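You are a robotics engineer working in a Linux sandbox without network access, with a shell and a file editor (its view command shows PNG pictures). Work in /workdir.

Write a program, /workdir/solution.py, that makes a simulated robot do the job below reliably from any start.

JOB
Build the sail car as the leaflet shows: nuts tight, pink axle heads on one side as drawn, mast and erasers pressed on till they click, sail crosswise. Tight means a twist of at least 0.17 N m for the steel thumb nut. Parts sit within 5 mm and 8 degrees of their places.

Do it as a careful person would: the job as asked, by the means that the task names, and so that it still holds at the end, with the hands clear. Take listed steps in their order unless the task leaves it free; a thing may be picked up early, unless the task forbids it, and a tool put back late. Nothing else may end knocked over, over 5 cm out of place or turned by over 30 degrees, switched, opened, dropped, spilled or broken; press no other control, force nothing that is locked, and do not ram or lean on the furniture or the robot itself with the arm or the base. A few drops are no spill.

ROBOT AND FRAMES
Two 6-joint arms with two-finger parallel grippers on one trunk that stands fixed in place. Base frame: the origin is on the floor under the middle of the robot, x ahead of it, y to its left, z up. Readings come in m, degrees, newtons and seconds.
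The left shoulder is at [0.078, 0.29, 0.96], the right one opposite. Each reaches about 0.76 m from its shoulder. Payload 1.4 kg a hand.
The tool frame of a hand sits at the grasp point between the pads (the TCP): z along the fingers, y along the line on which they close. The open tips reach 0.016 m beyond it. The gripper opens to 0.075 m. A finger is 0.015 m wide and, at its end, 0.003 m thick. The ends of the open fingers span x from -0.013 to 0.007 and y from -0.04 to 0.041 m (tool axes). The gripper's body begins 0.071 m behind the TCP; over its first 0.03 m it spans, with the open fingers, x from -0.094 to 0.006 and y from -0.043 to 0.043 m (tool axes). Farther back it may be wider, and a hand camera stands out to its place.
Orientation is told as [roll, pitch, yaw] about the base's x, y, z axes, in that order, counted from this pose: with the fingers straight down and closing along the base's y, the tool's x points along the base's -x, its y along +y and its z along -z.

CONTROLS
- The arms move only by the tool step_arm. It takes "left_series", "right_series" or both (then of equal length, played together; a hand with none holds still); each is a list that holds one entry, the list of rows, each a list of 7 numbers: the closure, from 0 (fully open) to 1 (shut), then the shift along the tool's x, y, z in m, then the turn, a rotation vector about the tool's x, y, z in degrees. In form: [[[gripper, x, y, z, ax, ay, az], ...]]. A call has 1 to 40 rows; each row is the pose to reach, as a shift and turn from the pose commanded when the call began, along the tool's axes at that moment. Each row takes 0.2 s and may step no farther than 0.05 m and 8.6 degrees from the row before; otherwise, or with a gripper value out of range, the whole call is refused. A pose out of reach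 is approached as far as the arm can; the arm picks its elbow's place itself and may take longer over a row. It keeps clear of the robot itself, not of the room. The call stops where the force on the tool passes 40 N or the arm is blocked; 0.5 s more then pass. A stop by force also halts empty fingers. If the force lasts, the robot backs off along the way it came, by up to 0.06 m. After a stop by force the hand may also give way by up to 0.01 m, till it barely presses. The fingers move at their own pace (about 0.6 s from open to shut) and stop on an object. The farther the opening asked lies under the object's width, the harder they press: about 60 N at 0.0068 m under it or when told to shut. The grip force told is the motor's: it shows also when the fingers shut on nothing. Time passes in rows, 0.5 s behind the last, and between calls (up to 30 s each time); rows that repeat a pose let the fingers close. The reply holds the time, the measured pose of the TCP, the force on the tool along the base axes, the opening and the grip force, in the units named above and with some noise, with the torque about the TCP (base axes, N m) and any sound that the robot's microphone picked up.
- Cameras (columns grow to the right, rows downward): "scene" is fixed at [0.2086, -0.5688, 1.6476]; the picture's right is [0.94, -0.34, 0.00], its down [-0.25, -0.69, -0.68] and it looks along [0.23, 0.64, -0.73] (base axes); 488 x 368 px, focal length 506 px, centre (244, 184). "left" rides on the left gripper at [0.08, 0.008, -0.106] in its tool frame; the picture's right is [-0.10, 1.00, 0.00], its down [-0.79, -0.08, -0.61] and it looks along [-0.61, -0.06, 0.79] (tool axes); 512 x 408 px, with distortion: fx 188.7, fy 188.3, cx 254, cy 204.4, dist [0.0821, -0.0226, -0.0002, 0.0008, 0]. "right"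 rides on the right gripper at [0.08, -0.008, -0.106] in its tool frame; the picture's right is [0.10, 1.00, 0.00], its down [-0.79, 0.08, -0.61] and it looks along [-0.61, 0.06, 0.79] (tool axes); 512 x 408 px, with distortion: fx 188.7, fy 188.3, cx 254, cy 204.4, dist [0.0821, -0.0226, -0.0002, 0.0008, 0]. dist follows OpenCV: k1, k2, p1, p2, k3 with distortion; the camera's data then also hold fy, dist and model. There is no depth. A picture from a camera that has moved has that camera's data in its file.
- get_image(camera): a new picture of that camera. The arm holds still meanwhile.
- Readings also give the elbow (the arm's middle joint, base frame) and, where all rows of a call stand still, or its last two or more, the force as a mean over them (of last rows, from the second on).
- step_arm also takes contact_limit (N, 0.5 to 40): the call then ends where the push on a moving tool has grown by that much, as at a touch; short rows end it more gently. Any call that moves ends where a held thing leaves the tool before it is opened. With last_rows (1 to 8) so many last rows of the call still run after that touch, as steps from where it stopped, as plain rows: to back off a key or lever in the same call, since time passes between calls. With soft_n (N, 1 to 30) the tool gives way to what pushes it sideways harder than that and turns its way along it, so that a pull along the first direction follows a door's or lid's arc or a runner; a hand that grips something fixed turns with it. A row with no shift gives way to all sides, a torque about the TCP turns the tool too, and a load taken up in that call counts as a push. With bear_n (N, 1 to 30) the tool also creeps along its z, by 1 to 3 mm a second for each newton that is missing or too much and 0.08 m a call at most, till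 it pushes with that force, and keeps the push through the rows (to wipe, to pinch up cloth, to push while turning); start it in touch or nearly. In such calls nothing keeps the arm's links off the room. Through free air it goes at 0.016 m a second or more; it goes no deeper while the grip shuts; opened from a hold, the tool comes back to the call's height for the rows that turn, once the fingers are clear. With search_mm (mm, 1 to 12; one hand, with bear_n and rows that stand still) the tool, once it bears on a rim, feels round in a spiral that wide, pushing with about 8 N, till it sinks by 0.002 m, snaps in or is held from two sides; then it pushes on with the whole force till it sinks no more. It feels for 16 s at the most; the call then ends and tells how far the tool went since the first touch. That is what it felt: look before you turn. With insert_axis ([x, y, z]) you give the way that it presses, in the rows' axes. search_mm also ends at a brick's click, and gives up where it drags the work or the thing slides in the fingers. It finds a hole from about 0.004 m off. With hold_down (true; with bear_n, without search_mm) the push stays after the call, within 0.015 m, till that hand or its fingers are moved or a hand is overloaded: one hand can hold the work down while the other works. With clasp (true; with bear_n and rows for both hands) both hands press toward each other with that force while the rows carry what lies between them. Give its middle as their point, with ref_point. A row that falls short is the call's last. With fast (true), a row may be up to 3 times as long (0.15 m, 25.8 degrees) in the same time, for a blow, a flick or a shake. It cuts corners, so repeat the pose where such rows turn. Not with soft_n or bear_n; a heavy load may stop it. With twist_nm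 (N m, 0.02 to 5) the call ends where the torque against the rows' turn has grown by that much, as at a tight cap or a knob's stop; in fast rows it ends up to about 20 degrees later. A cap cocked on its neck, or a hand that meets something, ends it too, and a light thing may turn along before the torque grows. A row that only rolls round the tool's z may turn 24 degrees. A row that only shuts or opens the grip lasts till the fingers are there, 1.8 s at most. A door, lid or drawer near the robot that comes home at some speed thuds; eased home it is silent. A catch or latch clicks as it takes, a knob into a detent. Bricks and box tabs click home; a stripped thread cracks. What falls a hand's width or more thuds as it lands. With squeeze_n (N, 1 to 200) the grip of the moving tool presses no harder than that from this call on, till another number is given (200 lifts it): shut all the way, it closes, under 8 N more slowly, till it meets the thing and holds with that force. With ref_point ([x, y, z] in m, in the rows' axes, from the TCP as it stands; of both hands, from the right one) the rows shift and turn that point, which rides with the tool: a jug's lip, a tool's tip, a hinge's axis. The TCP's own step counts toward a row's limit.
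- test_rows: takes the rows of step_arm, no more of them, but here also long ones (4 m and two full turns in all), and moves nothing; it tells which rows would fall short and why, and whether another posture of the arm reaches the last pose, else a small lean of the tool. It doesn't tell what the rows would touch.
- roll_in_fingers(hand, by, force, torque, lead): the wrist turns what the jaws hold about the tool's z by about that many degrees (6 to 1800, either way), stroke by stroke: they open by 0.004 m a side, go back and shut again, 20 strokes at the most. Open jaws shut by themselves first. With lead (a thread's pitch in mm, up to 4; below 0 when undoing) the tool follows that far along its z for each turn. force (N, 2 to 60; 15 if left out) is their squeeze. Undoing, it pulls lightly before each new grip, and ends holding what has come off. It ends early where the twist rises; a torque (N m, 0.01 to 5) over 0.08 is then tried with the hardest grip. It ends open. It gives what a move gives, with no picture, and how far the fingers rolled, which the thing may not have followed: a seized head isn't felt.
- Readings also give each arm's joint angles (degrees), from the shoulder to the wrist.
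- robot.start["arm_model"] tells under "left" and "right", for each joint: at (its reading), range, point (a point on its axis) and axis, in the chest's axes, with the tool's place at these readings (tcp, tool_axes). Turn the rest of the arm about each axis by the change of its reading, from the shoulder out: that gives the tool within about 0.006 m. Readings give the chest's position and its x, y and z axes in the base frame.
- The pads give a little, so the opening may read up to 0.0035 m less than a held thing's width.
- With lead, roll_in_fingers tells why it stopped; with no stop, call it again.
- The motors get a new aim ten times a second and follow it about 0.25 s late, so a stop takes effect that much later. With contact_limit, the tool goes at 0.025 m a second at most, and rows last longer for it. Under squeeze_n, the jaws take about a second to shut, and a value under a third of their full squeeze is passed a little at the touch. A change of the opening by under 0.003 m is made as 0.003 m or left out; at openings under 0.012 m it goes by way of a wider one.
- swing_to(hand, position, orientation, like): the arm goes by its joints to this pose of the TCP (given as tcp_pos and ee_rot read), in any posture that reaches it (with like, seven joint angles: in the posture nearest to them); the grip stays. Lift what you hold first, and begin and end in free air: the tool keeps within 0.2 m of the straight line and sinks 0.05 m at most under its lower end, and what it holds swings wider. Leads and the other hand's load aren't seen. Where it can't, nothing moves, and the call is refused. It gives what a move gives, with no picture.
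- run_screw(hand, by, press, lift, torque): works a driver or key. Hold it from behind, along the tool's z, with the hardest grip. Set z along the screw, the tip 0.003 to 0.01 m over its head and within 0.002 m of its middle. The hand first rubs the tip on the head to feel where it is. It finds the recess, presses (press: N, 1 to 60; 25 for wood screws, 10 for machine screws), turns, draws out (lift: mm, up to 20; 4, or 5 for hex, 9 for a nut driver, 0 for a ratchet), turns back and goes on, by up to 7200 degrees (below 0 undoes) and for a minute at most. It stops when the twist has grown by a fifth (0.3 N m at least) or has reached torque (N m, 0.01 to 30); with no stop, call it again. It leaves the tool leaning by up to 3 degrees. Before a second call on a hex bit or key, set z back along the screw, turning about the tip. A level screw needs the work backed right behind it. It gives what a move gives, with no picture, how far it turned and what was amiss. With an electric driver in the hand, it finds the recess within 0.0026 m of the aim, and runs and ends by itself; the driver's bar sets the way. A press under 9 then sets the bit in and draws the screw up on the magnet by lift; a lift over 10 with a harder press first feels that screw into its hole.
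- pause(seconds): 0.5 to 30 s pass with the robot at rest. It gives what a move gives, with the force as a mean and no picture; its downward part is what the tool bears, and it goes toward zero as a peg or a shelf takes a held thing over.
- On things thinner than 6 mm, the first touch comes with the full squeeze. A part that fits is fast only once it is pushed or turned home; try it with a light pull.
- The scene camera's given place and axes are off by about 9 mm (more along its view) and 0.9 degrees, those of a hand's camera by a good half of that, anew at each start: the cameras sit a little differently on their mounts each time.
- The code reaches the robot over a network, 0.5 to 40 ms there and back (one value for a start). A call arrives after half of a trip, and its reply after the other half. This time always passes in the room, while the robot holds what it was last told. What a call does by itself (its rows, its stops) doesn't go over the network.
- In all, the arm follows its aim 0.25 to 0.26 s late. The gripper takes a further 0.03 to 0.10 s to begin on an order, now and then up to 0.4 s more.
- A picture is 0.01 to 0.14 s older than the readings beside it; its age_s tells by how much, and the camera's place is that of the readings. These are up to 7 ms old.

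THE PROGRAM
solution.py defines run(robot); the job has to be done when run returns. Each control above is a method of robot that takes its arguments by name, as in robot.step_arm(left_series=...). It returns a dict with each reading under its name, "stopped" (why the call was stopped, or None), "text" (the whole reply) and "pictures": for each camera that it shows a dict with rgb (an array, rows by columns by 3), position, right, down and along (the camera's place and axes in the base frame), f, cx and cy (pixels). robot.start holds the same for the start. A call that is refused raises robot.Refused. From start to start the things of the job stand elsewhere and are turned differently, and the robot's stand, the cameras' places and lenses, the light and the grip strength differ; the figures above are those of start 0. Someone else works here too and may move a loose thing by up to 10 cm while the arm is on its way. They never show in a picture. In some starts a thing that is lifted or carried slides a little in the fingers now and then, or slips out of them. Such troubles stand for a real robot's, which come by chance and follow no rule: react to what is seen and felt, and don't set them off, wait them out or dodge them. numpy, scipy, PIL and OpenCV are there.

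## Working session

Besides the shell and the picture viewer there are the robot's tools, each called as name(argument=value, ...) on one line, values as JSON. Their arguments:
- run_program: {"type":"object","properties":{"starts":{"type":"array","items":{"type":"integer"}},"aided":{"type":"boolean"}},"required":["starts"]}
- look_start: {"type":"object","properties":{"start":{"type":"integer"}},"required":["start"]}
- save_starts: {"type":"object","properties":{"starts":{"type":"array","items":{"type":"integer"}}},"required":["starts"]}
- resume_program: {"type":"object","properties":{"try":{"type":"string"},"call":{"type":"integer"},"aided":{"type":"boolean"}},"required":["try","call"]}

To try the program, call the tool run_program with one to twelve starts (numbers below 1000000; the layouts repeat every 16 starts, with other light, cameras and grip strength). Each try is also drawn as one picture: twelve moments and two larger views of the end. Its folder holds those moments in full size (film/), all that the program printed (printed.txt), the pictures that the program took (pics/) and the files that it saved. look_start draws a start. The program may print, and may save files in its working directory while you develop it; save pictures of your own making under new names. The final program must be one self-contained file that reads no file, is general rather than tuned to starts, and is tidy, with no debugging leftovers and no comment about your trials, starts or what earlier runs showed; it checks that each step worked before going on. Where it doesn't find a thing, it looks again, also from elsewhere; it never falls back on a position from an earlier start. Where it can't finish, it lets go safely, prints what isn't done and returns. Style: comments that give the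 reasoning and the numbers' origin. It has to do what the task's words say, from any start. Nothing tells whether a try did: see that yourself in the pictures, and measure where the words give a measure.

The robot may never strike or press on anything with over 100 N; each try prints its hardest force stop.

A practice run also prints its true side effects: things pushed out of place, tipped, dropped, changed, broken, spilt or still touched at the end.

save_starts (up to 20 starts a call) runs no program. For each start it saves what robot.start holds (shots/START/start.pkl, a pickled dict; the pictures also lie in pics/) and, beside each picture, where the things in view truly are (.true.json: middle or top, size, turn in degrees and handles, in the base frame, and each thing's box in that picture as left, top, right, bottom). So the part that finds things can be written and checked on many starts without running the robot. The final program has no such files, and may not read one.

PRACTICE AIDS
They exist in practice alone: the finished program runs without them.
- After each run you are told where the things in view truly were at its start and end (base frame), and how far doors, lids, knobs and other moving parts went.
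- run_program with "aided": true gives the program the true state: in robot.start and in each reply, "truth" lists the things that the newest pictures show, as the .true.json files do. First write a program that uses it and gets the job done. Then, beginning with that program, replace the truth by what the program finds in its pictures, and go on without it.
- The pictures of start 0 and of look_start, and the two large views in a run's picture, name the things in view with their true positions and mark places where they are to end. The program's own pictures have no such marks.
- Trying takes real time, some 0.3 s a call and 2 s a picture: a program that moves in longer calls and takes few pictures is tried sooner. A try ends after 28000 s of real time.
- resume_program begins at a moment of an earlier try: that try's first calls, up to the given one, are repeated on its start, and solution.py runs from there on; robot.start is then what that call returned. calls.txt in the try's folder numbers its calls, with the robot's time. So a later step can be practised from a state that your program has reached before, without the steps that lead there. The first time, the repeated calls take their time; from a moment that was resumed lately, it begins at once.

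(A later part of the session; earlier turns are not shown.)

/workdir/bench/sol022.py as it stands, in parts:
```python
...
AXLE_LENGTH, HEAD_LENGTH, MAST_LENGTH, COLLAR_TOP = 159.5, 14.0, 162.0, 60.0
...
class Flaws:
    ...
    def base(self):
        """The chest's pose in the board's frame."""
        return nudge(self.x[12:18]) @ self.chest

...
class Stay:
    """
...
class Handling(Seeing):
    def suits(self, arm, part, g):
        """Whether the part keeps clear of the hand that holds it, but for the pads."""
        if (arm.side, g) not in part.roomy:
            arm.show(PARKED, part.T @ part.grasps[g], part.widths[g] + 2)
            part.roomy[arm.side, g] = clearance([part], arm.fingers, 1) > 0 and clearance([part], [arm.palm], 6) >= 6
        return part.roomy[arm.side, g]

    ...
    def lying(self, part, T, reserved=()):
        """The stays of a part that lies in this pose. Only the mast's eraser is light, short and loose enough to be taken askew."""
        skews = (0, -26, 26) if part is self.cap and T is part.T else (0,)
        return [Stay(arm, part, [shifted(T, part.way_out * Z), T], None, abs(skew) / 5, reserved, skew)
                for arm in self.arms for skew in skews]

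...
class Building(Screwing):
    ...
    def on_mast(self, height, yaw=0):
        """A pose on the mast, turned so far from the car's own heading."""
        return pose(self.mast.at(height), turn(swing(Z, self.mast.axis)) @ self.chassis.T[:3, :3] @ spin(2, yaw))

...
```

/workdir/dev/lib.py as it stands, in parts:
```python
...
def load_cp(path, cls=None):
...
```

```bash
cd /workdir; cut -c1-220 runs/022_start67/dbg.txt | head -70
```

```text
#0 t0 c0 === STEP 0 finding the kit go 0
#4 t5 c1 L1 l 0.81 n1556 x[-6.9  1.7  1.3 -1.8 -0.9 -1.5]
#4 t5 c2 hunt mast eraser True 0.85 [  49.6 -110.9    8.3] [ 0.86 -0.51 -0.  ] False
#4 t5 c3 hunt nut True 1.03 [-121.    59.2    7.1] [0. 0. 1.] False
#4 t5 c4 hunt nut True 0.77 [-128.9    0.3    7. ] [0. 0. 1.] False
#7 t14 c5 L2 r 0.92 n1504 x[ 1.6 -7.4  2.1  1.7  0.2 -3.7]
#9 t17 c5    TRUTH 
#9 t17 c5 checkpoint 0
#9 t17 c5 === STEP 1 the deck go 0
#11 t19 c5 L3 l 0.85 n2095 x[-0.6 -2.6 -2.  -0.1 -0.2  0. ]
#11 t19 c6 hunt nut True 1.12 [-121.    59.1    7. ] [-0. -0.  1.] True
#13 t26 c7 L4 l 0.83 n1549 x[ 1.2 -0.7  1.  -0.1  0.3 -0.1]
#13 t26 c8 hunt nut True 1.05 [-129.1    0.     7. ] [0. 0. 1.] True
#16 t34 c9 L5 r 0.90 n1733 x[-0.9 -5.7 -0.6 -0.2  0.3  0. ]
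#16 t34 c10 hunt mast eraser True 1.08 [  50.2 -112.1    8.3] [ 0.87 -0.49 -0.  ] True
#16 t34 c10 TAKE deck left cost 8.9 z src [-0.   -0.42 -0.91] dst [ 0.42  0.   -0.91] at [ 0.  0. 36.] g [-5.6  0.  14.5] q [ 27.  44.  86.  29. 100.  23.]
#19 t43 c11 L6 l 0.77 n1673 x[ 2.  -0.5  2.1  0.   0.3 -0.2] | deck 0.70/0.70 t0.85 n247 x[-0.1 -0.5  0.1  0.3  0.1  0.1] p[-115.1 -255.5   12.1] z[0. 0. 1.] E[0 0 0]
#19 t43 c11 L7 l 0.77 n1671 x[0.  0.  0.1 0.  0.  0. ] | deck 0.72/0.00 t0.85 n249 x[0.  1.  1.2 0.3 0.  0. ] p[-115.1 -255.5   12.1] z[0. 0. 1.] E[0 0 0]
#23 t47 c11   home [ 0.3  0.2 -0.2] [0.3 0.  0.2]
#27 t50 c11   home [-0.5  0.1 -2. ] [0.  0.2 0.1]
#28 t52 c11   grip left 0 25 gap 55.0
#31 t58 c12 L8 l 0.78 n2334 x[ 0.6 -1.3  0.2  0.2  0.2  0.2] | deck 0.72/0.72 t0.95 n239 x[-1.3  0.1 -1.2 -0.1 -0.6  0. ] p[-2.  -1.5 61.4] z[0. 0. 1.] E[0 0 0] | chassis 0.82/0.82 t0.89 n131 x[ 0.1 -0.1  0.   0.   0.   
#31 t58 c13 L9 l 0.77 n2331 x[ 0.1 -0.1  0.   0.   0.   0. ] | deck 0.73/0.00 t0.95 n241 x[ 0.1  0.  -0.5 -0.1  0.   0. ] p[-2.  -1.5 61.4] z[0. 0. 1.] E[0 0 0]
#31 t58 c13 !!! NoWay no place to put the deck down put_down<bring<approach<fit_deck<attempt<go
#32 t58 c13    TRUTH deck [-2 -1 61] y90.0 t0
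#32 t58 c13 === STEP 1 the deck go 1
#33 t58 c13 L10 l 0.77 n2336 x[ 0.   0.4  0.2 -0.2  0.  -0.1] | deck 0.73/0.73 t0.96 n245 x[ 0.   0.  -0.3 -0.1  0.   0. ] p[-2.1 -0.9 61.6] z[ 0.   -0.01  1.  ] E[0 0 1]
#33 t58 c13 L11 l 0.77 n2337 x[ 0.   0.2  0.1 -0.1  0.   0. ] | deck 0.73/0.00 t0.96 n245 x[ 0.1  0.  -0.2  0.   0.   0. ] p[-2.1 -0.9 61.6] z[ 0.   -0.01  1.  ] E[0 0 1]
#33 t58 c14 !!! NoWay no place to put the deck down put_down<bring<approach<fit_deck<attempt<go
#34 t58 c14    TRUTH deck [-2 -1 61] y90.0 t0
#34 t58 c14 === STEP 1 the deck go 2
#35 t58 c14 L12 l 0.77 n2338 x[ 0.1  0.2  0.1 -0.1  0.   0. ] | deck 0.73/0.73 t0.96 n245 x[ 0.   0.  -0.1  0.   0.   0. ] p[-2.1 -0.9 61.6] z[ 0.   -0.01  1.  ] E[0 0 1]
#35 t58 c14 L13 l 0.77 n2339 x[ 0.   0.2  0.1 -0.1  0.   0. ] | deck 0.74/0.00 t0.96 n246 x[ 0.   0.  -0.1  0.   0.   0. ] p[-2.2 -0.9 61.6] z[ 0.   -0.01  1.  ] E[0 0 1]
#35 t58 c15 !!! NoWay no place to put the deck down put_down<recover<attempt<go<build<run
#36 t58 c15    TRUTH deck [-2 -1 61] y90.0 t0
#36 t58 c15 === STEP 1 the deck go 3
#37 t58 c15 L14 l 0.78 n2337 x[ 0.1  0.2  0.1 -0.1  0.   0. ] | deck 0.73/0.73 t0.96 n244 x[ 0.   0.  -0.1  0.   0.   0. ] p[-2.2 -0.9 61.6] z[ 0.   -0.01  1.  ] E[0 0 1]
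#37 t58 c15 L15 l 0.78 n2338 x[0.  0.1 0.1 0.  0.  0. ] | deck 0.73/0.00 t0.96 n246 x[0. 0. 0. 0. 0. 0.] p[-2.2 -0.9 61.6] z[ 0.   -0.01  1.  ] E[0 0 1]
#37 t58 c16 !!! NoWay no place to put the deck down put_down<bring<approach<fit_deck<attempt<go
#38 t58 c16    TRUTH deck [-2 -1 61] y90.0 t0
#38 t58 c16 === STEP 1 the deck go 4
#39 t58 c16 L16 l 0.77 n2338 x[0.1 0.2 0.1 0.  0.  0. ] | deck 0.73/0.73 t0.96 n245 x[0. 0. 0. 0. 0. 0.] p[-2.3 -0.8 61.6] z[ 0.   -0.01  1.  ] E[0 0 1]
#39 t58 c16 L17 l 0.77 n2338 x[0.1 0.1 0.1 0.  0.  0. ] | deck 0.73/0.00 t0.96 n247 x[0. 0. 0. 0. 0. 0.] p[-2.3 -0.8 61.6] z[ 0.   -0.01  1.  ] E[0 0 1]
#39 t58 c17 !!! NoWay no place to put the deck down put_down<bring<approach<fit_deck<attempt<go
#40 t58 c17    TRUTH deck [-2 -1 61] y90.0 t0
#40 t58 c17 === STEP 1 the deck go 5
#41 t58 c17 L18 l 0.77 n2338 x[0.1 0.1 0.1 0.  0.  0. ] | deck 0.73/0.73 t0.95 n245 x[0. 0. 0. 0. 0. 0.] p[-2.2 -0.8 61.5] z[ 0.   -0.01  1.  ] E[0 0 1]
#41 t58 c17 L19 l 0.77 n2338 x[0.1 0.1 0.1 0.  0.  0. ] | deck 0.73/0.00 t0.95 n247 x[0.  0.  0.1 0.  0.  0. ] p[-2.2 -0.8 61.5] z[ 0.   -0.01  1.  ] E[0 0 1]
#41 t58 c18 !!! NoWay no place to put the deck down put_down<recover<attempt<go<build<run
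#42 t58 c18    TRUTH deck [-2 -1 61] y90.0 t0
#43 t58 c18 L20 l 0.77 n2337 x[0.1 0.1 0.1 0.  0.  0. ] | deck 0.73/0.73 t0.95 n245 x[0. 0. 0. 0. 0. 0.] p[-2.3 -0.8 61.5] z[ 0.   -0.01  1.  ] E[0 0 0]
#43 t58 c18 L21 l 0.77 n2338 x[0.1 0.1 0.1 0.  0.  0. ] | deck 0.73/0.00 t0.95 n247 x[0. 0. 0. 0. 0. 0.] p[-2.3 -0.8 61.5] z[ 0.   -0.01  1.  ] E[0 0 0]
#43 t58 c18 !!! NoWay no place to put the deck down put_down<recover<build<run<<module><_run_code
#44 t58 c19 L22 l 0.77 n2337 x[0.1 0.1 0.1 0.  0.  0. ] | deck 0.72/0.72 t0.96 n246 x[0. 0. 0. 0. 0. 0.] p[-2.3 -0.7 61.4] z[ 0.   -0.01  1.  ] E[0 0 0]
#44 t58 c19 L23 l 0.77 n2338 x[0.1 0.1 0.1 0.  0.  0. ] | deck 0.73/0.00 t0.96 n247 x[0. 0. 0. 0. 0. 0.] p[-2.3 -0.7 61.4] z[ 0.   -0.01  1.  ] E[0 0 0]
#44 t58 c19 !!! NoWay no place to put the deck down put_down<recover<build<run<<module><_run_code
#45 t58 c20 L24 l 0.76 n2337 x[0.1 0.1 0.1 0.  0.  0. ] | deck 0.73/0.73 t0.96 n246 x[0. 0. 0. 0. 0. 0.] p[-2.3 -0.7 61.4] z[ 0.   -0.01  1.  ] E[0 0 0]
#45 t58 c20 L25 l 0.76 n2339 x[0.1 0.1 0.1 0.  0.  0. ] | deck 0.73/0.00 t0.96 n248 x[0. 0. 0. 0. 0. 0.] p[-2.3 -0.7 61.4] z[ 0.   -0.01  1.  ] E[0 0 0]
#45 t58 c20 !!! NoWay no place to put the deck down put_down<recover<build<run<<module><_run_code
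#45 t58 c20 END
```

```bash
cd /workdir; cat src/d_kit.py; cat dev/lib.py
```

```text
# ---------------------------------------------------------------------------------------------
# The kit. Its sizes were measured in close-up pictures. The board's frame has its origin in the
# middle of the board's top, x toward the car's nose, y to the car's left and z up.
# ---------------------------------------------------------------------------------------------

# Colours as they look on a face that points up and on one that points sideways.
SLATE, TABLE = ((85, 115, 135), (70, 60, 45)), ((175, 175, 135), (105, 105, 80))
PLY, GROOVE = ((190, 190, 155), (65, 60, 40)), ((120, 120, 100), (70, 65, 45))
WOOD, CORK = ((140, 115, 80), (65, 50, 30)), ((130, 115, 80), (85, 75, 50))
TYRE, BLUE = ((170, 185, 165), (105, 120, 105)), ((30, 60, 140), (20, 40, 95))
GREEN, YELLOW = ((55, 160, 95), (25, 90, 45)), ((185, 175, 55), (130, 120, 30))
PINK, CEDAR = ((185, 130, 185), (130, 85, 130)), ((185, 175, 130), (140, 125, 90))
PURPLE, WHITE = ((100, 60, 160), (65, 35, 110)), ((195, 210, 215), (125, 135, 135))
RED, ORANGE = ((160, 50, 50), (115, 35, 35)), ((205, 125, 45), (140, 80, 25))
GREY, HOLE = ((55, 62, 66), (35, 40, 40)), ((35, 35, 30), (30, 30, 25))

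TABLE_TOP = -11.0           # the board is 11 mm thick
BOARD_HEIGHT = 751.0        # of its top, over the floor
CHASSIS_TOP, DECK_TOP, STUD_TOP = 32.0, 40.0, 52.0
STUD_X, AXLE_X, MAST_X = 28.0, 58.0, 102.5
WHEEL_Y, WHEEL_RADIUS, HUB_HALF = 47.5, 25.5, 11.1
AXLE_LENGTH, HEAD_LENGTH, MAST_LENGTH, COLLAR_TOP = 159.5, 14.0, 162.0, 60.0
NUT_HEIGHT, ERASER_LENGTH, SAIL_HEIGHT = 14.0, 37.0, 75.0
WHEEL_STORES = ((0, 190), (0, 270), (-25, -190), (-25, -270))
HUB_STORES = ((50, -190), (50, -270))
AXLE_STORES = (-120, 120)

# How far off a thing may be, in mm and degrees: lying level or tilted, between the pads, in the cradle, or nudged.
LEVEL, TILTED = spread(1.5, 1.5, 0.3, 0.5, 0.5, 3), spread(2, 2, 0.7, 6, 6, 6)
SNUG, SLIPPED = spread(1, 0.4, 1, 0.6, 2, 0.6), spread(5, 0.5, 5, 1.5, 12, 1.5)
CRADLED, ASTRAY = spread(0.4, 0.4, 0.05, 0.05, 0.05, 0.3), spread(5, 5, 2, 3, 3, 8)


def fence(x, y, half_x, half_y, bar, height):
    """Four low bars round a part's place."""
    x0, x1, y0, y1, z = x - half_x, x + half_x, y - half_y, y + half_y, (0, height)
    return [box((x0, x0 + bar), (y0, y1), z, WOOD), box((x1 - bar, x1), (y0, y1), z, WOOD),
            box((x0 + bar, x1 - bar), (y0, y0 + bar), z, WOOD), box((x0 + bar, x1 - bar), (y1 - bar, y1), z, WOOD)]


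def make_board():
    """The board with its label, the chassis' cradle, and the holders of the other parts."""
    solids = [box((-150, 150), (-350, 350), (TABLE_TOP, 0), SLATE), box((-145, -131), (-60, 60), (0, 0.2), WHITE),
              box((-97.6, -85.7), (-24, 24), (0, 22), WOOD), box((121, 132.6), (-24, 24), (0, 22), WOOD),
              box((-85.7, 121), (-24, 24), (0, 14), WOOD), box((107.3, 132.7), (-182.7, -157.3), (0, 22), WOOD),
              rod(0, 7.4, 4.7, 4.7, WOOD, (125, 105))]
    for s in (-1, 1):
        solids.append(box((-25.8, 25.8), (s * 35.8, s * 45.4), (0, 26), WOOD))
        solids.append(box((-145, -85), (-255 + s * 46, -255 + s * 53.7), (0, 8), WOOD))
        for x in (-AXLE_X, AXLE_X):
            solids += fence(x, s * WHEEL_Y, 22, 11.7, 3.3, 5.8)
    for x, y in WHEEL_STORES:
        solids += fence(x, y, 22, 12, 3.1, 5.8)
    for x, y in HUB_STORES:
        solids += fence(x, y, 12, 23.1, 3.2, 3.2)
    for x, y in itertools.product(AXLE_STORES, (205, 285)):
        for x0, x1, top in ((-14, -5.6, 16.7), (-5.6, 5.6, 12), (5.6, 14, 16.7)):
            solids.append(box((x + x0, x + x1), (y - 3.8, y + 3.8), (0, top), WOOD))
    return Thing('board', solids)


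def make_table():
    """The table round the board, and the room taken by the leaning leaflet and by the tub behind the board."""
    leaflet = [(x + 0.75 * (z - TABLE_TOP), y, z) for x in (180, 230) for y in (-400, 400) for z in (TABLE_TOP, 260)]
    return Thing('table', [box((-197, 400), (-520, 480), (TABLE_TOP - 25, TABLE_TOP), TABLE, False),
                           Hull(leaflet, (BEYOND, BEYOND), False),
                           box((142, 400), (-650, -372), (TABLE_TOP, 100), (BEYOND, BEYOND), False)])


def make_shelf():
    """The plate that carries the arms, in the chest's frame, with the margin that test_rows shows the robot to keep."""
    return Thing('shelf', [box((-90, 166), (-440, 440), (-172, -100), GREY, False)])


def ground(points):
    """The height of the board or the table under the points."""
    return np.where((np.abs(points[..., :2]) <= (150, 350)).all(-1), 0, TABLE_TOP)


def make_chassis():
    width, height, a, b = (-35, 35), (14.5, CHASSIS_TOP), AXLE_X - 5.8, AXLE_X + 5.8
    solids = [box(x, width, height, PLY) for x in ((-85, -b), (-a, a), (b, 85))]
    solids += [box((85, 120), (-20, 20), height, PLY), rod(31, CHASSIS_TOP + 0.05, 5.75, 5.75, HOLE, (MAST_X, 0))]
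    for s in (-1, 1):
        solids += [box((s * a, s * b), width, (14.5, 21), GROOVE), rod(CHASSIS_TOP, STUD_TOP, 3, 3, STEEL, (s * STUD_X, 0))]
    return Thing('chassis', solids)


def spins(step, flips=False):
    """Turns about a part's own z, so many degrees apart; with `flips` also with that axis reversed."""
    turns = [pose(R=spin(2, a)) for a in np.arange(0, 360, step)]
    return np.array(turns + [pose(R=spin(0, 180)) @ T for T in turns if flips])


def grasp(point, pitch, depth, frame=np.eye(3)):
    """
    A tool pose in a part's frame. The fingers close along the frame's y and come down its z, pitched about
    y. The part's `point` lies between the pads, `depth` from their tips and in the middle of their width.
    """
    R = frame @ spin(1, -pitch) @ DOWN
    return pose(point - R @ [1 - 0.3 * max(depth - 6, 0), 0, TIP - depth], R)


def bite(height, pitch, depth):
    """A grasp across a rod along z. The pads reach `depth` past its axis, and cover it evenly round that height."""
    R = spin(1, -pitch) @ DOWN
    corners = np.array([(7.2, 0, 0), (7.2, 0, TIP), (-5.2, 0, TIP), (-18.5, 0, 0)]) @ R.T
    past = corners[:, 0] * np.sign(R[0, 2])
    past += depth - past.max()
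    ends = [a + (b - a) * u / (u - v) for a, b, u, v in zip(corners, np.roll(corners, 1, 0), past, np.roll(past, 1))
            if (u > 0) != (v > 0)]
    return pose(height * Z - np.mean(ends, 0), R)


class Part(Thing):
    """
    A loose part. likes: the poses in which it looks the same. grasps: rows of (tool pose, width between the
    pads, cost). squeeze: in N. rests: how it can lie on a flat top. way_out: the lift that frees it.
    excess: pads that stay so much farther apart than its width hold something else.
    It is known once it has been seen, and sure once from close by. It is fitted when it has been seen in its
    place on the car, and fast when it can't come off: screwed tight, clicked home or on its axle.
    """

    def __init__(self, name, solids, T, likes, grasps, squeeze, rests, way_out=20.0):
        super().__init__(name, solids, T)
        self.likes, self.squeeze, self.rests, self.way_out = likes, squeeze, rests, way_out
        self.grasps, self.widths, self.costs = (np.array(column) for column in zip(*grasps))
        self.round = len(likes) > 4
        self.store, self.known = T, T is not None
        self.sure = self.stored = self.known
        self.doubt, self.roomy, self.leans, self.excess = LEVEL, {}, [], 2.5
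        self.fast = False

    def nearest(self, place):
        """Of the poses that look like `place`, the one nearest to the part's own."""
        like = max(place @ self.likes, key=lambda T: (T[:3, :3] * self.T[:3, :3]).sum())
        return pose(like[:3, 3], turn(swing(self.axis, like[:3, 2])) @ self.T[:3, :3]) if self.round else like

    def lose(self):
        self.known = self.sure = self.fitted = self.fast
        self.stored = False

    def squash(self, share):
        """Shows the part as it looks when the pads, which close along its y, leave it this share of its width."""


class Eraser(Part):

    def squash(self, share):
        self._edges = None
        for solid in self.solids:
            solid.scale = np.array([1, min(share, 1), 1])


def make_deck():
    solids = [box((-80, 80), (-28, 28), (-4, 4), GREEN)]
    solids += [rod(-4.05, 4.05, 4.3, 4.3, HOLE, (x, 0)) for x in (-STUD_X, STUD_X)]
    grasps = [(grasp(0 * Z, pitch, depth), 56, abs(depth - 3) / 2)
              for pitch in range(-45, 46, 5) for depth in (0, 1, 2, 3)]
    return Part('deck', solids, pose((-115, -255, 12), spin(2, 90)), spins(180, True), grasps, 25, [pose(4 * Z)])


def make_nut():
    """A twelve-sided head, 10 mm high, on a boss. The origin lies halfway up the whole."""
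    half = NUT_HEIGHT / 2
    solids = [rod(-3, half, 11.85, 11.85, STEEL), rod(-half, -3, 7, 7, STEEL), rod(-half - 0.05, half + 0.05, 3.5, 3.5, HOLE)]
    grasps = [(grasp(2 * Z, pitch, depth), 23.5, (6 - depth) / 2) for pitch in range(-180, 180, 5) for depth in (2, 4, 6)]
    # One that lies on its head is turned over in two goes, by way of its side. For that the hand has to lean far
    # over, and so to take it high up. Let go 12 degrees short of its side, it falls onto it.
    grasps += [(grasp(-1 * Z, s * pitch, 2), 23.5, 3) for pitch in range(125, 160, 5) for s in (-1, 1)]
    nut = Part('nut', solids, None, spins(10), grasps, 20, [pose(half * Z), along(half * Z, -Z), along(11.7 * Z, X)])
    nut.leans = [pose(13 * Z, spin(1, 102))]
    return nut


def make_wheel(x, y):
    solids = [rod(-5.9, 5.9, WHEEL_RADIUS, WHEEL_RADIUS, TYRE), rod(-6, 6, 25, 25, BLUE),
              rod(-HUB_HALF, HUB_HALF, 9.2, 9.2, CORK), rod(-HUB_HALF - 0.05, HUB_HALF + 0.05, 6.3, 6.3, HOLE)]
    # By the faces, between the rim and the hub; a wheel that has fallen over only by the tyre.
    grasps = [(grasp(19 * Y, pitch, 5, spin(0, -90)), 13, (pitch / 30) ** 2) for pitch in range(-40, 41, 10)]
    grasps += [(grasp(0 * Z, pitch, 4), 51, 6) for pitch in range(-60, 61, 10)]
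    rests = [along(WHEEL_RADIUS * Z, X), pose(12.8 * Z, spin(1, 16))]
    return Part('wheel', solids, along((x, y, WHEEL_RADIUS), Y), spins(10, True), grasps, 20, rests)


def pencil(start, length, radius, paint):
    """A pencil's shaft from `start` on, its sharpened cone and its lead."""
    return [rod(start, length - 15, radius, radius, paint), rod(length - 15, length - 4.4, radius, 2.3, CEDAR),
            rod(length - 4.4, length, 2.3, 0.8, HOLE if paint is YELLOW else paint)]


def make_axle(x):
    solids = [rod(0, HEAD_LENGTH, 8.5, 8.5, PINK), rod(-1.3, 0, 7, 7, PINK)] + pencil(HEAD_LENGTH, AXLE_LENGTH, 5.1, YELLOW)
    # By the head's outer end, so that the pads stay clear of the wheel's hub when it is all the way in.
    grasps = [(bite(height, pitch, depth), 15.7, (5 - height) / 3 + (8 - depth) / 4)
              for pitch in range(-140, 141, 10) if abs(pitch) > 30 for height in (-2.5, 0, 2.5, 5) for depth in (5, 8)]
    axle = Part('axle', solids, along((x, 318.7, 17.1), -Y), spins(10), grasps, 40, [along(8.6 * Z, (1, 0, -0.025))])
    axle.excess = 1.0       # the wheel's hub beside the soft head reads only 1.6 mm wider
    return axle


def make_eraser(name, paint, T):
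    """A cap eraser: its opening lies at the origin, and z runs to its closed end."""
    solids = [rod(0, 28.5, 8.3, 8.3, paint), rod(28.5, ERASER_LENGTH, 8.3, 3.8, paint),
              rod(-0.05, 1, 6.6, 6.6, 0.55 * np.array(paint))]
    # At the far edge a hand has to lean by 45 degrees: less is out of reach, and more puts its camera on the board.
    grasps = [(bite(height, s * pitch, depth), 16.5, abs(height - 19) / 4 + (5.5 - depth) ** 2 / 4) for s in (-1, 1)
              for pitch in (*range(40, 141, 10), 45, 135) for height in (15, 19) for depth in (2.8, 5.5)]
    # Where no hand gets across it, it is taken by its ends and laid down otherwise.
    grasps += [(grasp(ERASER_LENGTH / 2 * Z, pitch, 4, spin(0, -90)), ERASER_LENGTH, 8) for pitch in range(-45, 46, 5)]
    return Eraser(name, solids, T, spins(10), grasps, 12, [along(8.3 * Z, X)])


def make_mast():
    solids = pencil(0, MAST_LENGTH, 5.35, PURPLE) + [rod(COLLAR_TOP - 5, COLLAR_TOP, 7.6, 7.6, TYRE)]
    # The lower the grasp, the less a slant in the fingers moves the foot.
    grasps = [(grasp(height * Z, pitch, 12), 10, height / 30)
              for pitch in range(-130, 131, 10) for height in range(40, 131, 10) if abs(height - COLLAR_TOP) > 15]
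    return Part('mast', solids, pose((120, -170, 0)), spins(10), grasps, 60, [along(5.3 * Z, (1, 0, 0.04))], 35)


def make_sail():
    height = (0, SAIL_HEIGHT)
    solids = [box((-0.9, 0.9), (-45.6, 45.6), height, WHITE), rod(*height, 7.2, 7.2, WHITE),
              rod(-0.05, SAIL_HEIGHT + 0.05, 5.6, 5.6, HOLE)]
    solids += [box((-1, 1), (s * 18.8, s * 34.3), height, RED) for s in (-1, 1)]
    # By the tube, a finger on either side of the card, which lets them close up to 30 degrees askew.
    grasps = [(grasp(level * Z, pitch, 7, spin(2, 90 + skew)), 14.5, (skew / 20) ** 2)
              for pitch in range(-100, 101, 5) for skew in range(-30, 31, 10) for level in (62, 69)]
    return Part('sail', solids, pose((120, -275, 0)), spins(180), grasps, 10, [np.eye(4)], 40)


# ---------------------------------------------------------------------------------------------
# A hand's shape, in the tool frame of the left one; the right one is its mirror image in y.
# ---------------------------------------------------------------------------------------------

TIP = 15.5          # the fingertips reach this far beyond the TCP
FULL_GAP = 75.0

# The fingers' outline as the hand's camera sees it: the finger's side (0: the rail), and the corners.
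OUTLINE = ((-1, ((7.25, -1.66, 11.77), (7.43, -6.22, -14.96), (7.77, -23.03, -56.2), (6.3, -24.52, -63.27), (-40, -24.09, -63.42))),
           (-1, ((-53.45, -1.75, -41.74), (-18.3, 0, -0.18), (-5.13, 0, 14.53), (6.95, 0, 13.65))),
           (1, ((-41.98, 25.21, -69.89), (3.92, 24.64, -70.3), (7.11, 22.29, -51.8), (7.73, 6.48, -15.38), (6.21, 2.38, 13.69))),
           (1, ((3.01, 0, 14.53), (-5.62, 0, 14.79), (-18.73, 0, 0.04), (-49.49, 1.84, -36.65))),
           (1, ((7.16, -12.2, -65.35), (6.92, -31.99, -65.25))),
           (0, ((-0.68, -1.3, -71.55), (-0.47, -19.4, -71.66))))


def make_finger(outward):
    """A thin wedge at the tip and a thick one behind it; the pad lies in the plane y = 0."""
    waist = [(7.5, 0, -15), (7.5, 6.5, -15), (-31, 0, -15), (-31, 3, -15)]
    tip = [(x, y, TIP) for x in (7.2, -5.2) for y in (0, 2.4)]
    root = [(7.5, 23, -54), (7, 25, -70), (7, 0, -70), (-42, 25, -70), (-78, 0, -70), (-78, 3, -70)]
    heel = [(x, y, z) for x, z in ((-55, -44), (-55, -70), (-96, -70), (-96, -62)) for y in (0, 8)]
    return Thing('finger', [Hull(np.array(corners) * [1, outward, 1], GREY, False)
                            for corners in (waist + tip, waist + root, heel)])


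def make_palm(side):
    """The gripper's body, its motor, and the camera on its stick."""
    camera = list(itertools.product((-18, 18), (-17, 17), (-32, 2))) @ spin(1, 37.5)
    return Thing('palm', [box((-94, 7), (-47, 47), (-101, -65), GREY, False),
                          rod(-150, -101, 36, 36, GREY, (-ASIDE, 0), False),
                          Round((-15, 0, -135), (85, 8 * side, -126), 7, 7, GREY, False),
                          Hull(camera + [80, 8 * side, -106], GREY, False)])


def make_link(length, radius):
    return Thing('link', [rod(-radius, length + radius, radius, radius, (BEYOND, BEYOND), seen=False)])
import glob, pickle, sys, time
for _f in sorted(glob.glob('/workdir/src/[a-i]_*.py')): exec(compile(open(_f).read(), _f, 'exec'))
np.set_printoptions(precision=2, suppress=True, linewidth=170)
CENTRE={0:(.498,.095),2:(.498,.095),3:(.498,.095),12:(.498,.095),1:(.498,.045),7:(.498,.045),9:(.498,.045),10:(.498,.045),4:(.498,-.005),11:(.498,-.005),5:(.448,.045),6:(.448,.095),13:(.448,.095),15:(.448,.095),8:(.448,-.005),14:(.448,.145)}
import json
def truth(s, name):
    out=[]
    for cam in ('scene','left','right'):
        for t in json.load(open(f'/workdir/shots/{s%16}/pics/000_{cam}.true.json'))['things']:
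            if name in t['name'] and not any(np.allclose(t['centre'],o['centre'],atol=0.002) for o in out): out.append(t)
    return out
def board_of(s, p): return (np.array(p)-np.r_[CENTRE[s%16],.751])*1000
def runviews(run):
    log=pickle.load(open(f'{run}/log.pkl','rb'))
    ps=[o['pictures'][k['camera']] for n,k,o in log if n=='get_image'][-4:]
    out=[]
    for p,(n,T,A) in zip(ps,pickle.load(open(f'{run}/views.pkl','rb'))):
        v=View(p); v.T=T; out.append((n,v,A))
    return out
def load_cp(path, cls=None):
    st = pickle.load(open('/workdir/' + path, 'rb'))
    class R:
        class Refused(Exception): pass
        start = st['start']
    c = (cls or Building)(R()); c.chassis.T = st['chassis']
    for p, d in zip(c.parts, st['parts']): p.__dict__.update(d); p.fitted = bool(p.fitted)
    for a, d in zip(c.arms, st['arms']):
        a.flaws.__dict__.update(d.pop('flaws')); n = d.pop('load'); a.__dict__.update(d)
        a.load = None if n is None else c.parts[n]; a.refresh()
    return c
```

```bash
cd /workdir; for s in 65 66; do echo == $s; awk '/STEP 14/{f=1} f' runs/022_start$s/dbg.txt | sed -E 's/ x\[[^]]*\]//g' | cut -c1-200 | head -42; done
```

```text
== 65
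#477 t720 c50 === STEP 14 the sail go 0
#477 t720 c52 TAKE sail right cost 4.1 z src [ 0.26  0.72 -0.64] dst [ 0.59  0.49 -0.64] at [ 120. -275.    0.] g [-2.1 -5.7 75. ] q [  0.  47.  84.   8.  60. -29.]
#480 t729 c52 L92 r 0.81 n1542 | sail 0.94/0.94 t0.82 n307 p[ 119.9 -275.1    0. ] z[0. 0. 1.] E[0 0 0]
#485 t733 c52   home [ 1.1 -0.1  0.7] [-0.1  0.  -0.1]
#487 t736 c52   home [0.3 0.5 0.5] [0.2 0.2 0. ]
#488 t738 c52   grip right 0 10 gap 15.5
#491 t742 c52   grip right 32.5 gap 32.5
#493 t744 c52 L93 r 0.74 n1210 | sail 0.71/0.71 t0.78 n290 p[ 119.7 -275.     0.3] z[0.01 0.01 1.  ] E[0 0 1]
#493 t744 c52 TAKE sail right cost 3.4 z src [ 0.59  0.72 -0.36] dst [ 0.18  0.92 -0.35] at [103.5  -0.8  77.1] g [-1.3 -7.6 72.6] q [ 21.  60.  55.  12.  36. -30.]
#495 t746 c53 L94 r 0.70 n885 | sail 0.84/0.84 t0.68 n186 p[ 120.3 -275.4    0.4] z[0.01 0.01 1.  ] E[1 0 1]
#496 t747 c53   home [1.  0.8 0.3] [0.  0.1 0.3]
#498 t749 c53   home [ 0.2  0.4 -0.2] [0.1 0.3 0.1]
#499 t751 c53   grip right 0 10 gap 14.9
#502 t755 c53 L95 r 0.96 n396 | sail 0.85/0.00 t0.03 n215 p[103.3  -0.6 191. ] z[0. 0. 1.] E[-1 -2  1] | mast 0.93/0.93 t0.79 n71 p[103.7  -1.   17.1] z[0.   0.01 1.  ] E[1 0 0]
#502 t755 c53 L96 r 0.96 n355 | sail 0.74/0.00 t0.03 n247 p[103.5  -0.5 190.9] z[0. 0. 1.] E[ 0 -2  1]
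#502 t755 c55 !!! NoWay no place from which the left hand sees it watch<check_hold<bring<fit_sail<attempt<go
#504 t759 c55   home [0.5 0.2 0.2] [ 0.2 -0.1 -0.1]
#505 t761 c55   short r 94.9 [-0.7  2.2 94.9] [0.1 0.  0. ] lag [-0.1  0.3  0.2 -0.3 -0.1 -0.3] gap 14.7
#505 t761 c55   short r 94.9 [-0.7  2.2 94.9] [0.1 0.  0. ] lag [-0.1  0.3  0.2 -0.3 -0.1 -0.3] gap 14.7
#506 t762 c55   short r 81.0 [ 0.6  0.2 81. ] [ 0.2 -0.2 -0.2] lag [-0.1  0.5  0.2 -0.4 -0.1 -0.3] gap 14.7
#507 t763 c55   short r 64.4 [-0.1  1.  64.4] [0.1 0.  0. ] lag [ 0.   0.2  0.3 -0.4  0.  -0.2] gap 14.7
#508 t765 c55   short r 51.5 [ 0.6  0.2 51.5] [ 0.3 -0.3 -0.1] lag [ 0.   0.7  0.1 -0.3  0.  -0.2] gap 14.7
#509 t766 c55   short r 43.7 [ 1.4  2.1 43.7] [ 0.6 -0.9  0. ] lag [ 0.   1.   0.1  0.   0.  -0.3] gap 14.7
#510 t767 c55   short r 42.2 [ 3.3  3.6 42.1] [ 1.1 -1.4  0.6] lag [ 0.1  1.1  0.9 -0.1  0.8 -0.3] gap 14.5
#511 t768 c55   short r 28.6 [-2.2 -3.5 28.7] [-0.5  0.9 -0.2] lag [0.3 0.6 0.1 1.8 0.7 0. ] gap 14.5
#512 t769 c55   short r 11.5 [-1.6  0.2 11.5] [ 0.   0.4 -0.1] lag [ 0.2  0.3  0.2 -0.8  0.  -0.1] gap 14.5
#513 t771 c55   short r 1.6 [0.2 0.3 1.6] [ 0.3 -0.3  0. ] lag [ 0.   0.8  0.1 -0.5  0.  -0.3] gap 14.5
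#514 t772 c55   short r 1.3 [0.2 0.2 1.3] [ 0.3 -0.3  0. ] lag [ 0.1  0.7 -0.3  0.1  0.2 -0.3] gap 14.5
#515 t772 c55    TRUTH sail [104   0 115] y-120.0 t0 | board [0 0 8] y-90.0 t0 | leaflet [330 -75 122] y-78.0 t0
#518 t775 c55   grip right 32.5 gap 32.3
#520 t776 c55 L97 r 0.95 n627 | sail 0.17/0.00 t0.63 n185 p[103.7  -0.7  77.1] z[0. 0. 1.] E[ 0 -1  0]
#520 t776 c55 L98 r 0.95 n621 | sail 0.14/0.00 t0.61 n179 p[103.7  -0.7  77.1] z[0. 0. 1.] E[ 0 -1  0]
#520 t776 c55 !!! Trouble the sail has not stayed in its place confirm<swivel<fit_sail<attempt<go<build
#521 t776 c56    TRUTH sail [104   0 115] y-101.0 t0
#521 t776 c56 === STEP 14 the sail go 1
#524 t783 c56 L99 r 0.93 n844
#524 t783 c61 hunt sail True 0.80 [103.8   0.2 114.8] [-0. -0.  1.] False
#527 t795 c61 L100 l 0.70 n1207
#527 t795 c73 hunt sail True 0.88 [103.8   0.2 114.6] [-0.  0.  1.] True
#527 t795 c73 TAKE sail right cost 3.5 z src [ 0.33  0.88 -0.34] dst [ 0.33  0.88 -0.35] at [103.7  -0.7  77.1] g [-1.3 -7.6 72.6] q [ 22.  54.  68.  -2.  46. -21.]
#530 t816 c74 L101 r 0.95 n748 | sail 0.84/0.84 t0.90 n258 p[103.9   0.3  77. ] z[0. 0. 1.] E[ 0  0 -1]
#532 t818 c74   home [-0.2  0.4  0.6] [0.  0.1 0.1]
== 66
#497 t720 c51 === STEP 14 the sail go 0
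#497 t720 c52 TAKE sail right cost 2.2 z src [ 0.26  0.72 -0.64] dst [ 0.59  0.49 -0.64] at [ 120. -275.    0.] g [-2.1 -5.7 75. ] q [  7.  45.  89.   1.  65. -28.]
#500 t728 c53 L93 r 0.84 n1414 | sail 0.91/0.91 t0.83 n251 p[ 119.8 -274.9    0. ] z[0. 0. 1.] E[0 0 0]
#502 t730 c53   home [-0.2  1.  -0.9] [-0.1  0.2 -0.1]
#506 t733 c53   home [ 1.5 -2.2 -0.6] [-0.1 -0.2 -0.2]
#507 t735 c53   grip right 0 10 gap 15.1
#510 t739 c53   grip right 32.5 gap 32.4
#512 t741 c53 L94 r 0.77 n1191 | sail 0.95/0.95 t0.79 n202 p[ 119.1 -275.6    0.4] z[0.   0.01 1.  ] E[0 1 1]
#512 t741 c53 TAKE sail right cost 4.0 z src [ 0.6   0.72 -0.35] dst [ 0.17  0.92 -0.34] at [103.3  -0.3  77.3] g [-1.3 -7.6 72.6] q [ 27.  64.  48.   9.  41. -30.]
#514 t743 c53 L95 r 0.78 n950 | sail 0.96/0.96 t0.60 n206 p[ 118.7 -275.5    0.4] z[0.   0.01 1.  ] E[0 1 1]
#516 t745 c53   home [ 0.8  0.2 -0.6] [ 0.   0.2 -0.1]
#520 t748 c53   home [0.9 0.2 0.3] [-0.1 -0.1 -0.1]
#521 t750 c53   grip right 0 10 gap 14.8
#524 t755 c54 L96 r 0.96 n402 | sail 0.91/0.00 t0.03 n196 p[103.4  -1.4 186.8] z[0. 0. 1.] E[-1  0  1] | mast 0.88/0.88 t0.83 n87 p[103.4  -0.5  17.3] z[0. 0. 1.] E[0 0 0]
#524 t755 c54 L97 r 0.96 n244 | sail 0.77/0.00 t0.03 n137 p[103.5  -1.4 186.9] z[0. 0. 1.] E[-1  0  1]
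#524 t755 c55 !!! NoWay no place from which the left hand sees it watch<check_hold<bring<fit_sail<attempt<go
#527 t759 c55   home [0.4 0.2 1.7] [ 0.   0.  -0.2]
#528 t760 c55   short r 96.3 [ 0.1 -0.4 96.3] [-0.1  0.2 -0.1] lag [ 0.1  0.   0.4 -0.8 -0.3 -0.1] gap 14.8
#528 t760 c55   short r 96.3 [ 0.1 -0.4 96.3] [-0.1  0.2 -0.1] lag [ 0.1  0.   0.4 -0.8 -0.3 -0.1] gap 14.8
#529 t761 c55   short r 79.7 [-0.2  0.2 79.7] [-0.1  0.1  0. ] lag [ 0.1  0.3 -0.1 -0.2  0.   0. ] gap 14.8
#530 t763 c55   short r 66.0 [ 0.8  0.5 66. ] [ 0.1 -0.1 -0.1] lag [ 0.1  0.5  0.2 -0.3  0.   0. ] gap 14.8
#531 t764 c55   short r 51.3 [ 0.2  0.2 51.3] [ 0.1 -0.1 -0.1] lag [ 0.1  0.6 -0.3  0.  -0.1  0. ] gap 14.8
#532 t765 c55   short r 36.5 [ 0.5  0.9 36.5] [ 0.2 -0.2  0. ] lag [ 0.1  0.5 -0.1  0.1  0.  -0.1] gap 14.8
#533 t767 c55   short r 22.5 [ 0.4 -0.3 22.6] [ 0.2 -0.2 -0.1] lag [ 0.1  0.7 -0.5  0.1  0.2 -0.1] gap 14.8
#534 t768 c55   short r 8.8 [0.5 0.7 8.8] [ 0.2 -0.2 -0.1] lag [ 0.1  0.6 -0.1  0.   0.  -0.1] gap 14.8
#535 t769 c55   short r 0.4 [ 0.8 -0.1  0.4] [ 0.1 -0.2 -0.1] lag [ 0.1  0.7 -0.3  0.  -0.1 -0.1] gap 14.8
#536 t769 c55    TRUTH sail [104   0 115] y-114.0 t0 | board [0 0 8] y-90.0 t0 | leaflet [316  37 122] y-81.0 t0
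#539 t772 c55   grip right 32.5 gap 32.8
#541 t774 c56 L98 r 0.95 n640 | sail 0.92/0.92 t0.91 n218 p[103.6   0.1  77.6] z[ 0.   -0.01  1.  ] E[1 0 0]
#542 t774 c56    TRUTH sail [103   0 115] y-94.0 t0
#542 t774 c56 checkpoint 14
#542 t774 c56 === STEP 16 the mast eraser go 0
#542 t774 c56 TAKE mast eraser left cost 5.8 z src [ 0.56  0.31 -0.76] dst [ 0.72  0.25 -0.64] at [103.4   0.1 152.3] g [-9.7  0.  19.5] q [ 28.  44.  66.  32. 124.  41.]
#545 t783 c56 L99 l 0.83 n1611 | mast eraser 0.94/0.94 t0.95 n48 p[-104.   -78.3    8.5] z[-0.86 -0.51  0.  ] E[0 0 0]
#547 t785 c56   home [1.3 0.  0.2] [-0.3 -0.2  0.1]
#549 t787 c56   home [-0.2 -0.2  0.3] [-0.2 -0.2 -0.2]
#550 t789 c56   grip left 0 12 gap 13.3
#553 t797 c57 L100 l 0.94 n341 | mast eraser 0.14/0.00 t0.40 n46 p[104.7  -4.1 189.3] z[0.   0.01 1.  ] E[2 1 1] | mast 0.71/0.71 t0.65 n60 p[103.4  -0.4  17.3] z[0. 0. 1.] E[0 0 0]
#553 t797 c57 L101 l 0.95 n260 | mast eraser 0.19/0.00 t0.40 n43 p[104.8  -4.  189.1] z[0.   0.01 1.  ] E[2 1 1]
#553 t797 c58 !!! NoWay no place from which the right hand sees it watch<check_hold<bring<approach<fit_cap<attempt
#554 t799 c58   home [ 0.5 -0.5 -1.3] [-0.1  0.3  0.1]
#555 t800 c58   short l 19.7 [-0.1 -0.1 19.7] [-0.1  0.3  0.2] lag [-0.1 -0.7  0.9 -0.6  0.5  0. ] gap 15.5
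```

```bash
cd /workdir; cat src/c_kin.py | sed -n 1,68p; cat > /tmp/s1.py <<'E'
exec(open('/workdir/dev/lib.py').read())
for s in (68, 75):
    c = load_cp(f'runs/022_start{s}/cp_13.pkl')
    sail = c.sail
    for arm in c.arms:
        print(s, arm.name, 'flaws', arm.flaws.x[:12].round(1), 'base', arm.flaws.base[:3,3].round())
        ok = np.array([c.suits(arm, sail, g) for g in range(len(sail.grasps))])
        G = [(p,k,l) for p in range(-100,101,5) for k in range(-30,31,10) for l in (62,69)]
        if s == 68 and arm.side > 0: print('suits', {(k,l): [min(p for (p,k2,l2),o in zip(G,ok) if o and (k2,l2)==(k,l)), max(p for (p,k2,l2),o in zip(G,ok) if o and (k2,l2)==(k,l))] for k in (0,10,20,30) for l in (62,69) if any(o and (k2,l2)==(k,l) for (p,k2,l2),o in zip(G,ok))})
        for yaw in range(-60, 61, 20):
            st = Stay(arm, sail, [c.on_mast(MAST_LENGTH + 12, yaw), c.on_mast(COLLAR_TOP, yaw)])
            cost = st.cost.min(0) + np.where(ok, 0, np.inf)
            g = cost.argmin()
            print('  yaw', yaw, 'n', np.isfinite(cost).sum(), cost[g].round(1), G[g], st.q[0, st.cost[:, g].argmin(), g].round() if np.isfinite(cost[g]) else '')
        src = [x for x in c.lying(sail, sail.T) if x.arm is arm][0]
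        cost = src.cost.min(0) + np.where(ok, 0, np.inf); print('  src', [G[g] for g in np.argsort(cost)[:6] if np.isfinite(cost[g])])
E
timeout 200 python /tmp/s1.py
```

```text
# ---------------------------------------------------------------------------------------------
# An arm's geometry, as robot.start["arm_model"] gives it. side is +1 (left) or -1 (right).
# ---------------------------------------------------------------------------------------------

ROOT = np.array([60.0, 300.0, 0.0])     # the left arm's first joint, from the chest
SHOULDER, UPPER, FORE, WRIST, HAND = 20.0, 264.0, 252.24, 74.0, 166.5      # the links' lengths
BEND = 13.76                            # the elbow's reading when the arm is straight
ASIDE = 44.0                            # the TCP lies this far off the roll axis, along the tool's x
LOWEST = np.array([-148.0, -88, 2, -88, 2, -118])
HIGHEST = np.array([173.0, 118, 175, 88, 178, 118])
DOWN = np.diag([-1.0, 1.0, -1.0])       # the tool's axes at roll, pitch, yaw = 0


def spin(axis, degrees):
    """Rotation matrices about x, y or z (axis 0, 1 or 2) for one angle or many."""
    a, i, j = np.radians(degrees), (axis + 1) % 3, (axis + 2) % 3
    R = np.zeros(np.shape(a) + (3, 3))
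    R[..., axis, axis] = 1
    R[..., i, i] = R[..., j, j] = np.cos(a)
    R[..., j, i], R[..., i, j] = np.sin(a), -np.sin(a)
    return R


def skeleton(q, side):
    """For one set of six joint angles or many: a point on each joint's axis, those axes, and the tool's place and axes."""
    q = np.moveaxis(q, -1, 0)
    A = spin(2, -side * q[0])
    upper, fore, B = A @ spin(1, [q[1], q[1] + q[2] - BEND, q[1] + q[2] + q[3]])
    C = B @ spin(0, -side * (q[4] - 90))
    R = C @ spin(2, -side * q[5])
    points = ROOT * [1, side, 1] + np.cumsum([0 * A[..., 0], SHOULDER * A[..., 0], UPPER * upper[..., 2],
                                              FORE * fore[..., 2], WRIST * B[..., 2], HAND * C[..., 2]], axis=0)
    axes = np.array([-side * A[..., 2], A[..., 1], A[..., 1], A[..., 1], -side * B[..., 0], -side * C[..., 2]])
    return points, axes, points[5] + ASIDE * R[..., 0], R


def chain(q, side):
    """For six joint angles: a point on each joint's axis, those axes, and the tool's pose from the chest."""
    points, axes, p, R = skeleton(q, side)
    return points, axes, pose(p, R)


def jacobian(q, side, at=(0, 0, 0)):
    """How a point of the tool shifts and turns (chest's axes) for each degree of each joint."""
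    points, axes, T = chain(q, side)
    return np.vstack([np.radians(np.cross(axes, apply(T, at) - points)).T, axes.T])


def solve_joints(T, side):
    """The joint angles for one tool pose or many (from the chest), and the reach to spare in mm."""
    R = T[..., :3, :3]
    w = T[..., :3, 3] - HAND * R[..., 2] - ASIDE * R[..., 0] - ROOT * [1, side, 1]
    bearing = np.degrees(np.arctan2(w[..., 1], w[..., 0]))
    M = spin(2, -bearing) @ R
    pitch = np.degrees(np.arctan2(M[..., 0, 2], M[..., 2, 2])) % 360
    lean = -np.degrees(np.arcsin(np.clip(M[..., 1, 2], -1, 1)))
    N = spin(0, -lean) @ spin(1, -pitch) @ M
    roll = np.degrees(np.arctan2(N[..., 1, 0], N[..., 0, 0]))
    out = np.hypot(w[..., 0], w[..., 1]) - SHOULDER - WRIST * np.sin(np.radians(pitch))
    up = w[..., 2] - WRIST * np.cos(np.radians(pitch))
    span = np.hypot(out, up)
    bend = np.arccos(np.clip((span ** 2 - UPPER ** 2 - FORE ** 2) / (2 * UPPER * FORE), -1, 1))
    shoulder = np.degrees(np.arctan2(out, up) - np.arctan2(FORE * np.sin(bend), UPPER + FORE * np.cos(bend)))
    elbow = np.degrees(bend) + BEND
    q = np.stack([-side * bearing, shoulder, elbow, pitch - shoulder - elbow, 90 - side * lean, -side * roll], -1)
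    return q, UPPER + FORE - span
68 left flaws [ 0.3 -0.8  0.8 -0.1 -0.2  0.6  0.   0.1  0.   0.6  0.7  0. ] base [-493.    6.  207.]
suits {(0, 62): [-100, 100], (0, 69): [-100, 100], (10, 62): [-20, 60], (10, 69): [-25, 70], (20, 62): [5, 40], (20, 69): [-5, 50], (30, 69): [15, 35]}
  yaw -60 n 9 1.8 (85, 0, 62) [ 45.  54.  55.   1. 163.  19.]
  yaw -40 n 0 inf (-100, -30, 62) 
  yaw -20 n 0 inf (-100, -30, 62) 
  yaw 0 n 7 2.4 (95, 0, 69) [ 13.  61.  61. -56.  14.  23.]
  yaw 20 n 21 0.3 (65, 10, 69) [ 21.  41.  62.  18.  55. -19.]
  yaw 40 n 32 0.0 (60, 10, 62) [27. 37. 66. 17. 78. -7.]
  yaw 60 n 35 0.0 (90, 0, 62) [ 29.  32. 104. -46.  89.   0.]
  src []
68 right flaws [ 0.1 -1.   0.5 -1.2 -1.6 -0.5  0.   0.1 -0.   0.4  0.1 -0. ] base [-500.    4.  203.]
  yaw -60 n 32 0.0 (65, 0, 69) [28. 34. 74.  9. 90.  0.]
  yaw -40 n 29 0.0 (60, -10, 62) [26. 38. 65. 20. 80. -6.]
  yaw -20 n 19 0.3 (65, -10, 69) [ 21.  42.  60.  21.  57. -18.]
  yaw 0 n 6 2.0 (95, 0, 69) [ 13.  60.  61. -51.  15.  21.]
  yaw 20 n 0 inf (-100, -30, 62) 
  yaw 40 n 0 inf (-100, -30, 62) 
  yaw 60 n 10 2.1 (85, 0, 62) [ 44.  55.  54.   4. 165.  20.]
  src []
75 left flaws [-0.5 -0.2  0.3  1.2 -1.8  2.4  0.   0.1  0.1  0.6  1.1  0. ] base [-490.    9.  206.]
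  yaw -60 n 9 2.3 (85, 0, 69) [ 46.  53.  55.   2. 166.  18.]
  yaw -40 n 0 inf (-100, -30, 62) 
  yaw -20 n 0 inf (-100, -30, 62) 
  yaw 0 n 9 1.8 (85, 0, 62) [ 15.  54.  56.  -3.  16. -20.]
  yaw 20 n 24 0.3 (65, 10, 69) [ 22.  39.  64.  15.  57. -20.]
  yaw 40 n 33 0.0 (60, 10, 62) [28. 36. 68. 15. 80. -9.]
  yaw 60 n 36 0.0 (65, 0, 69) [30. 32. 77.  4. 91. -2.]
  src []
75 right flaws [ 0.6 -0.9  0.3 -1.6  2.3 -0.3  0.   0.1 -0.   0.5  0.4 -0. ] base [-505.    9.  204.]
  yaw -60 n 34 0.0 (60, 0, 62) [27. 37. 67. 18. 86. -1.]
  yaw -40 n 30 0.1 (60, -10, 62) [24. 38. 66. 19. 75. -7.]
  yaw -20 n 19 0.3 (65, -10, 69) [ 19.  42.  61.  21.  52. -19.]
  yaw 0 n 6 3.2 (95, 0, 69) [ 11.  61.  60. -52.  11.  22.]
  yaw 20 n 0 inf (-100, -30, 62) 
  yaw 40 n 0 inf (-100, -30, 62) 
  yaw 60 n 10 1.3 (85, 0, 62) [ 42.  54.  57.   1. 160.  19.]
  src []
```

```bash
cd /workdir; ls runs/022_start69/film runs/022_start69/pics | head -30; ls runs/022_start69/pics | tail -8; python - <<'E'
from PIL import Image
im = Image.open('/workdir/runs/022_start69/film.png'); print(im.size)
E
```

```text
runs/022_start69/film:
00_0s.png
01_51s.png
02_88s.png
03_135s.png
04_210s.png
05_293s.png
06_451s.png
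07_523s.png
08_610s.png
09_715s.png
10_785s.png
11_896s.png

runs/022_start69/pics:
000_left.json
000_left.png
000_right.json
000_right.png
000_scene.json
000_scene.png
004_left.json
004_left.png
008_right.json
008_right.png
011_scene.json
011_scene.png
013_right.json
013_right.png
016_right.json
640_right.json
640_right.png
643_right.json
643_right.png
647_right.json
647_right.png
648_scene.json
648_scene.png
(1280, 1000)
```

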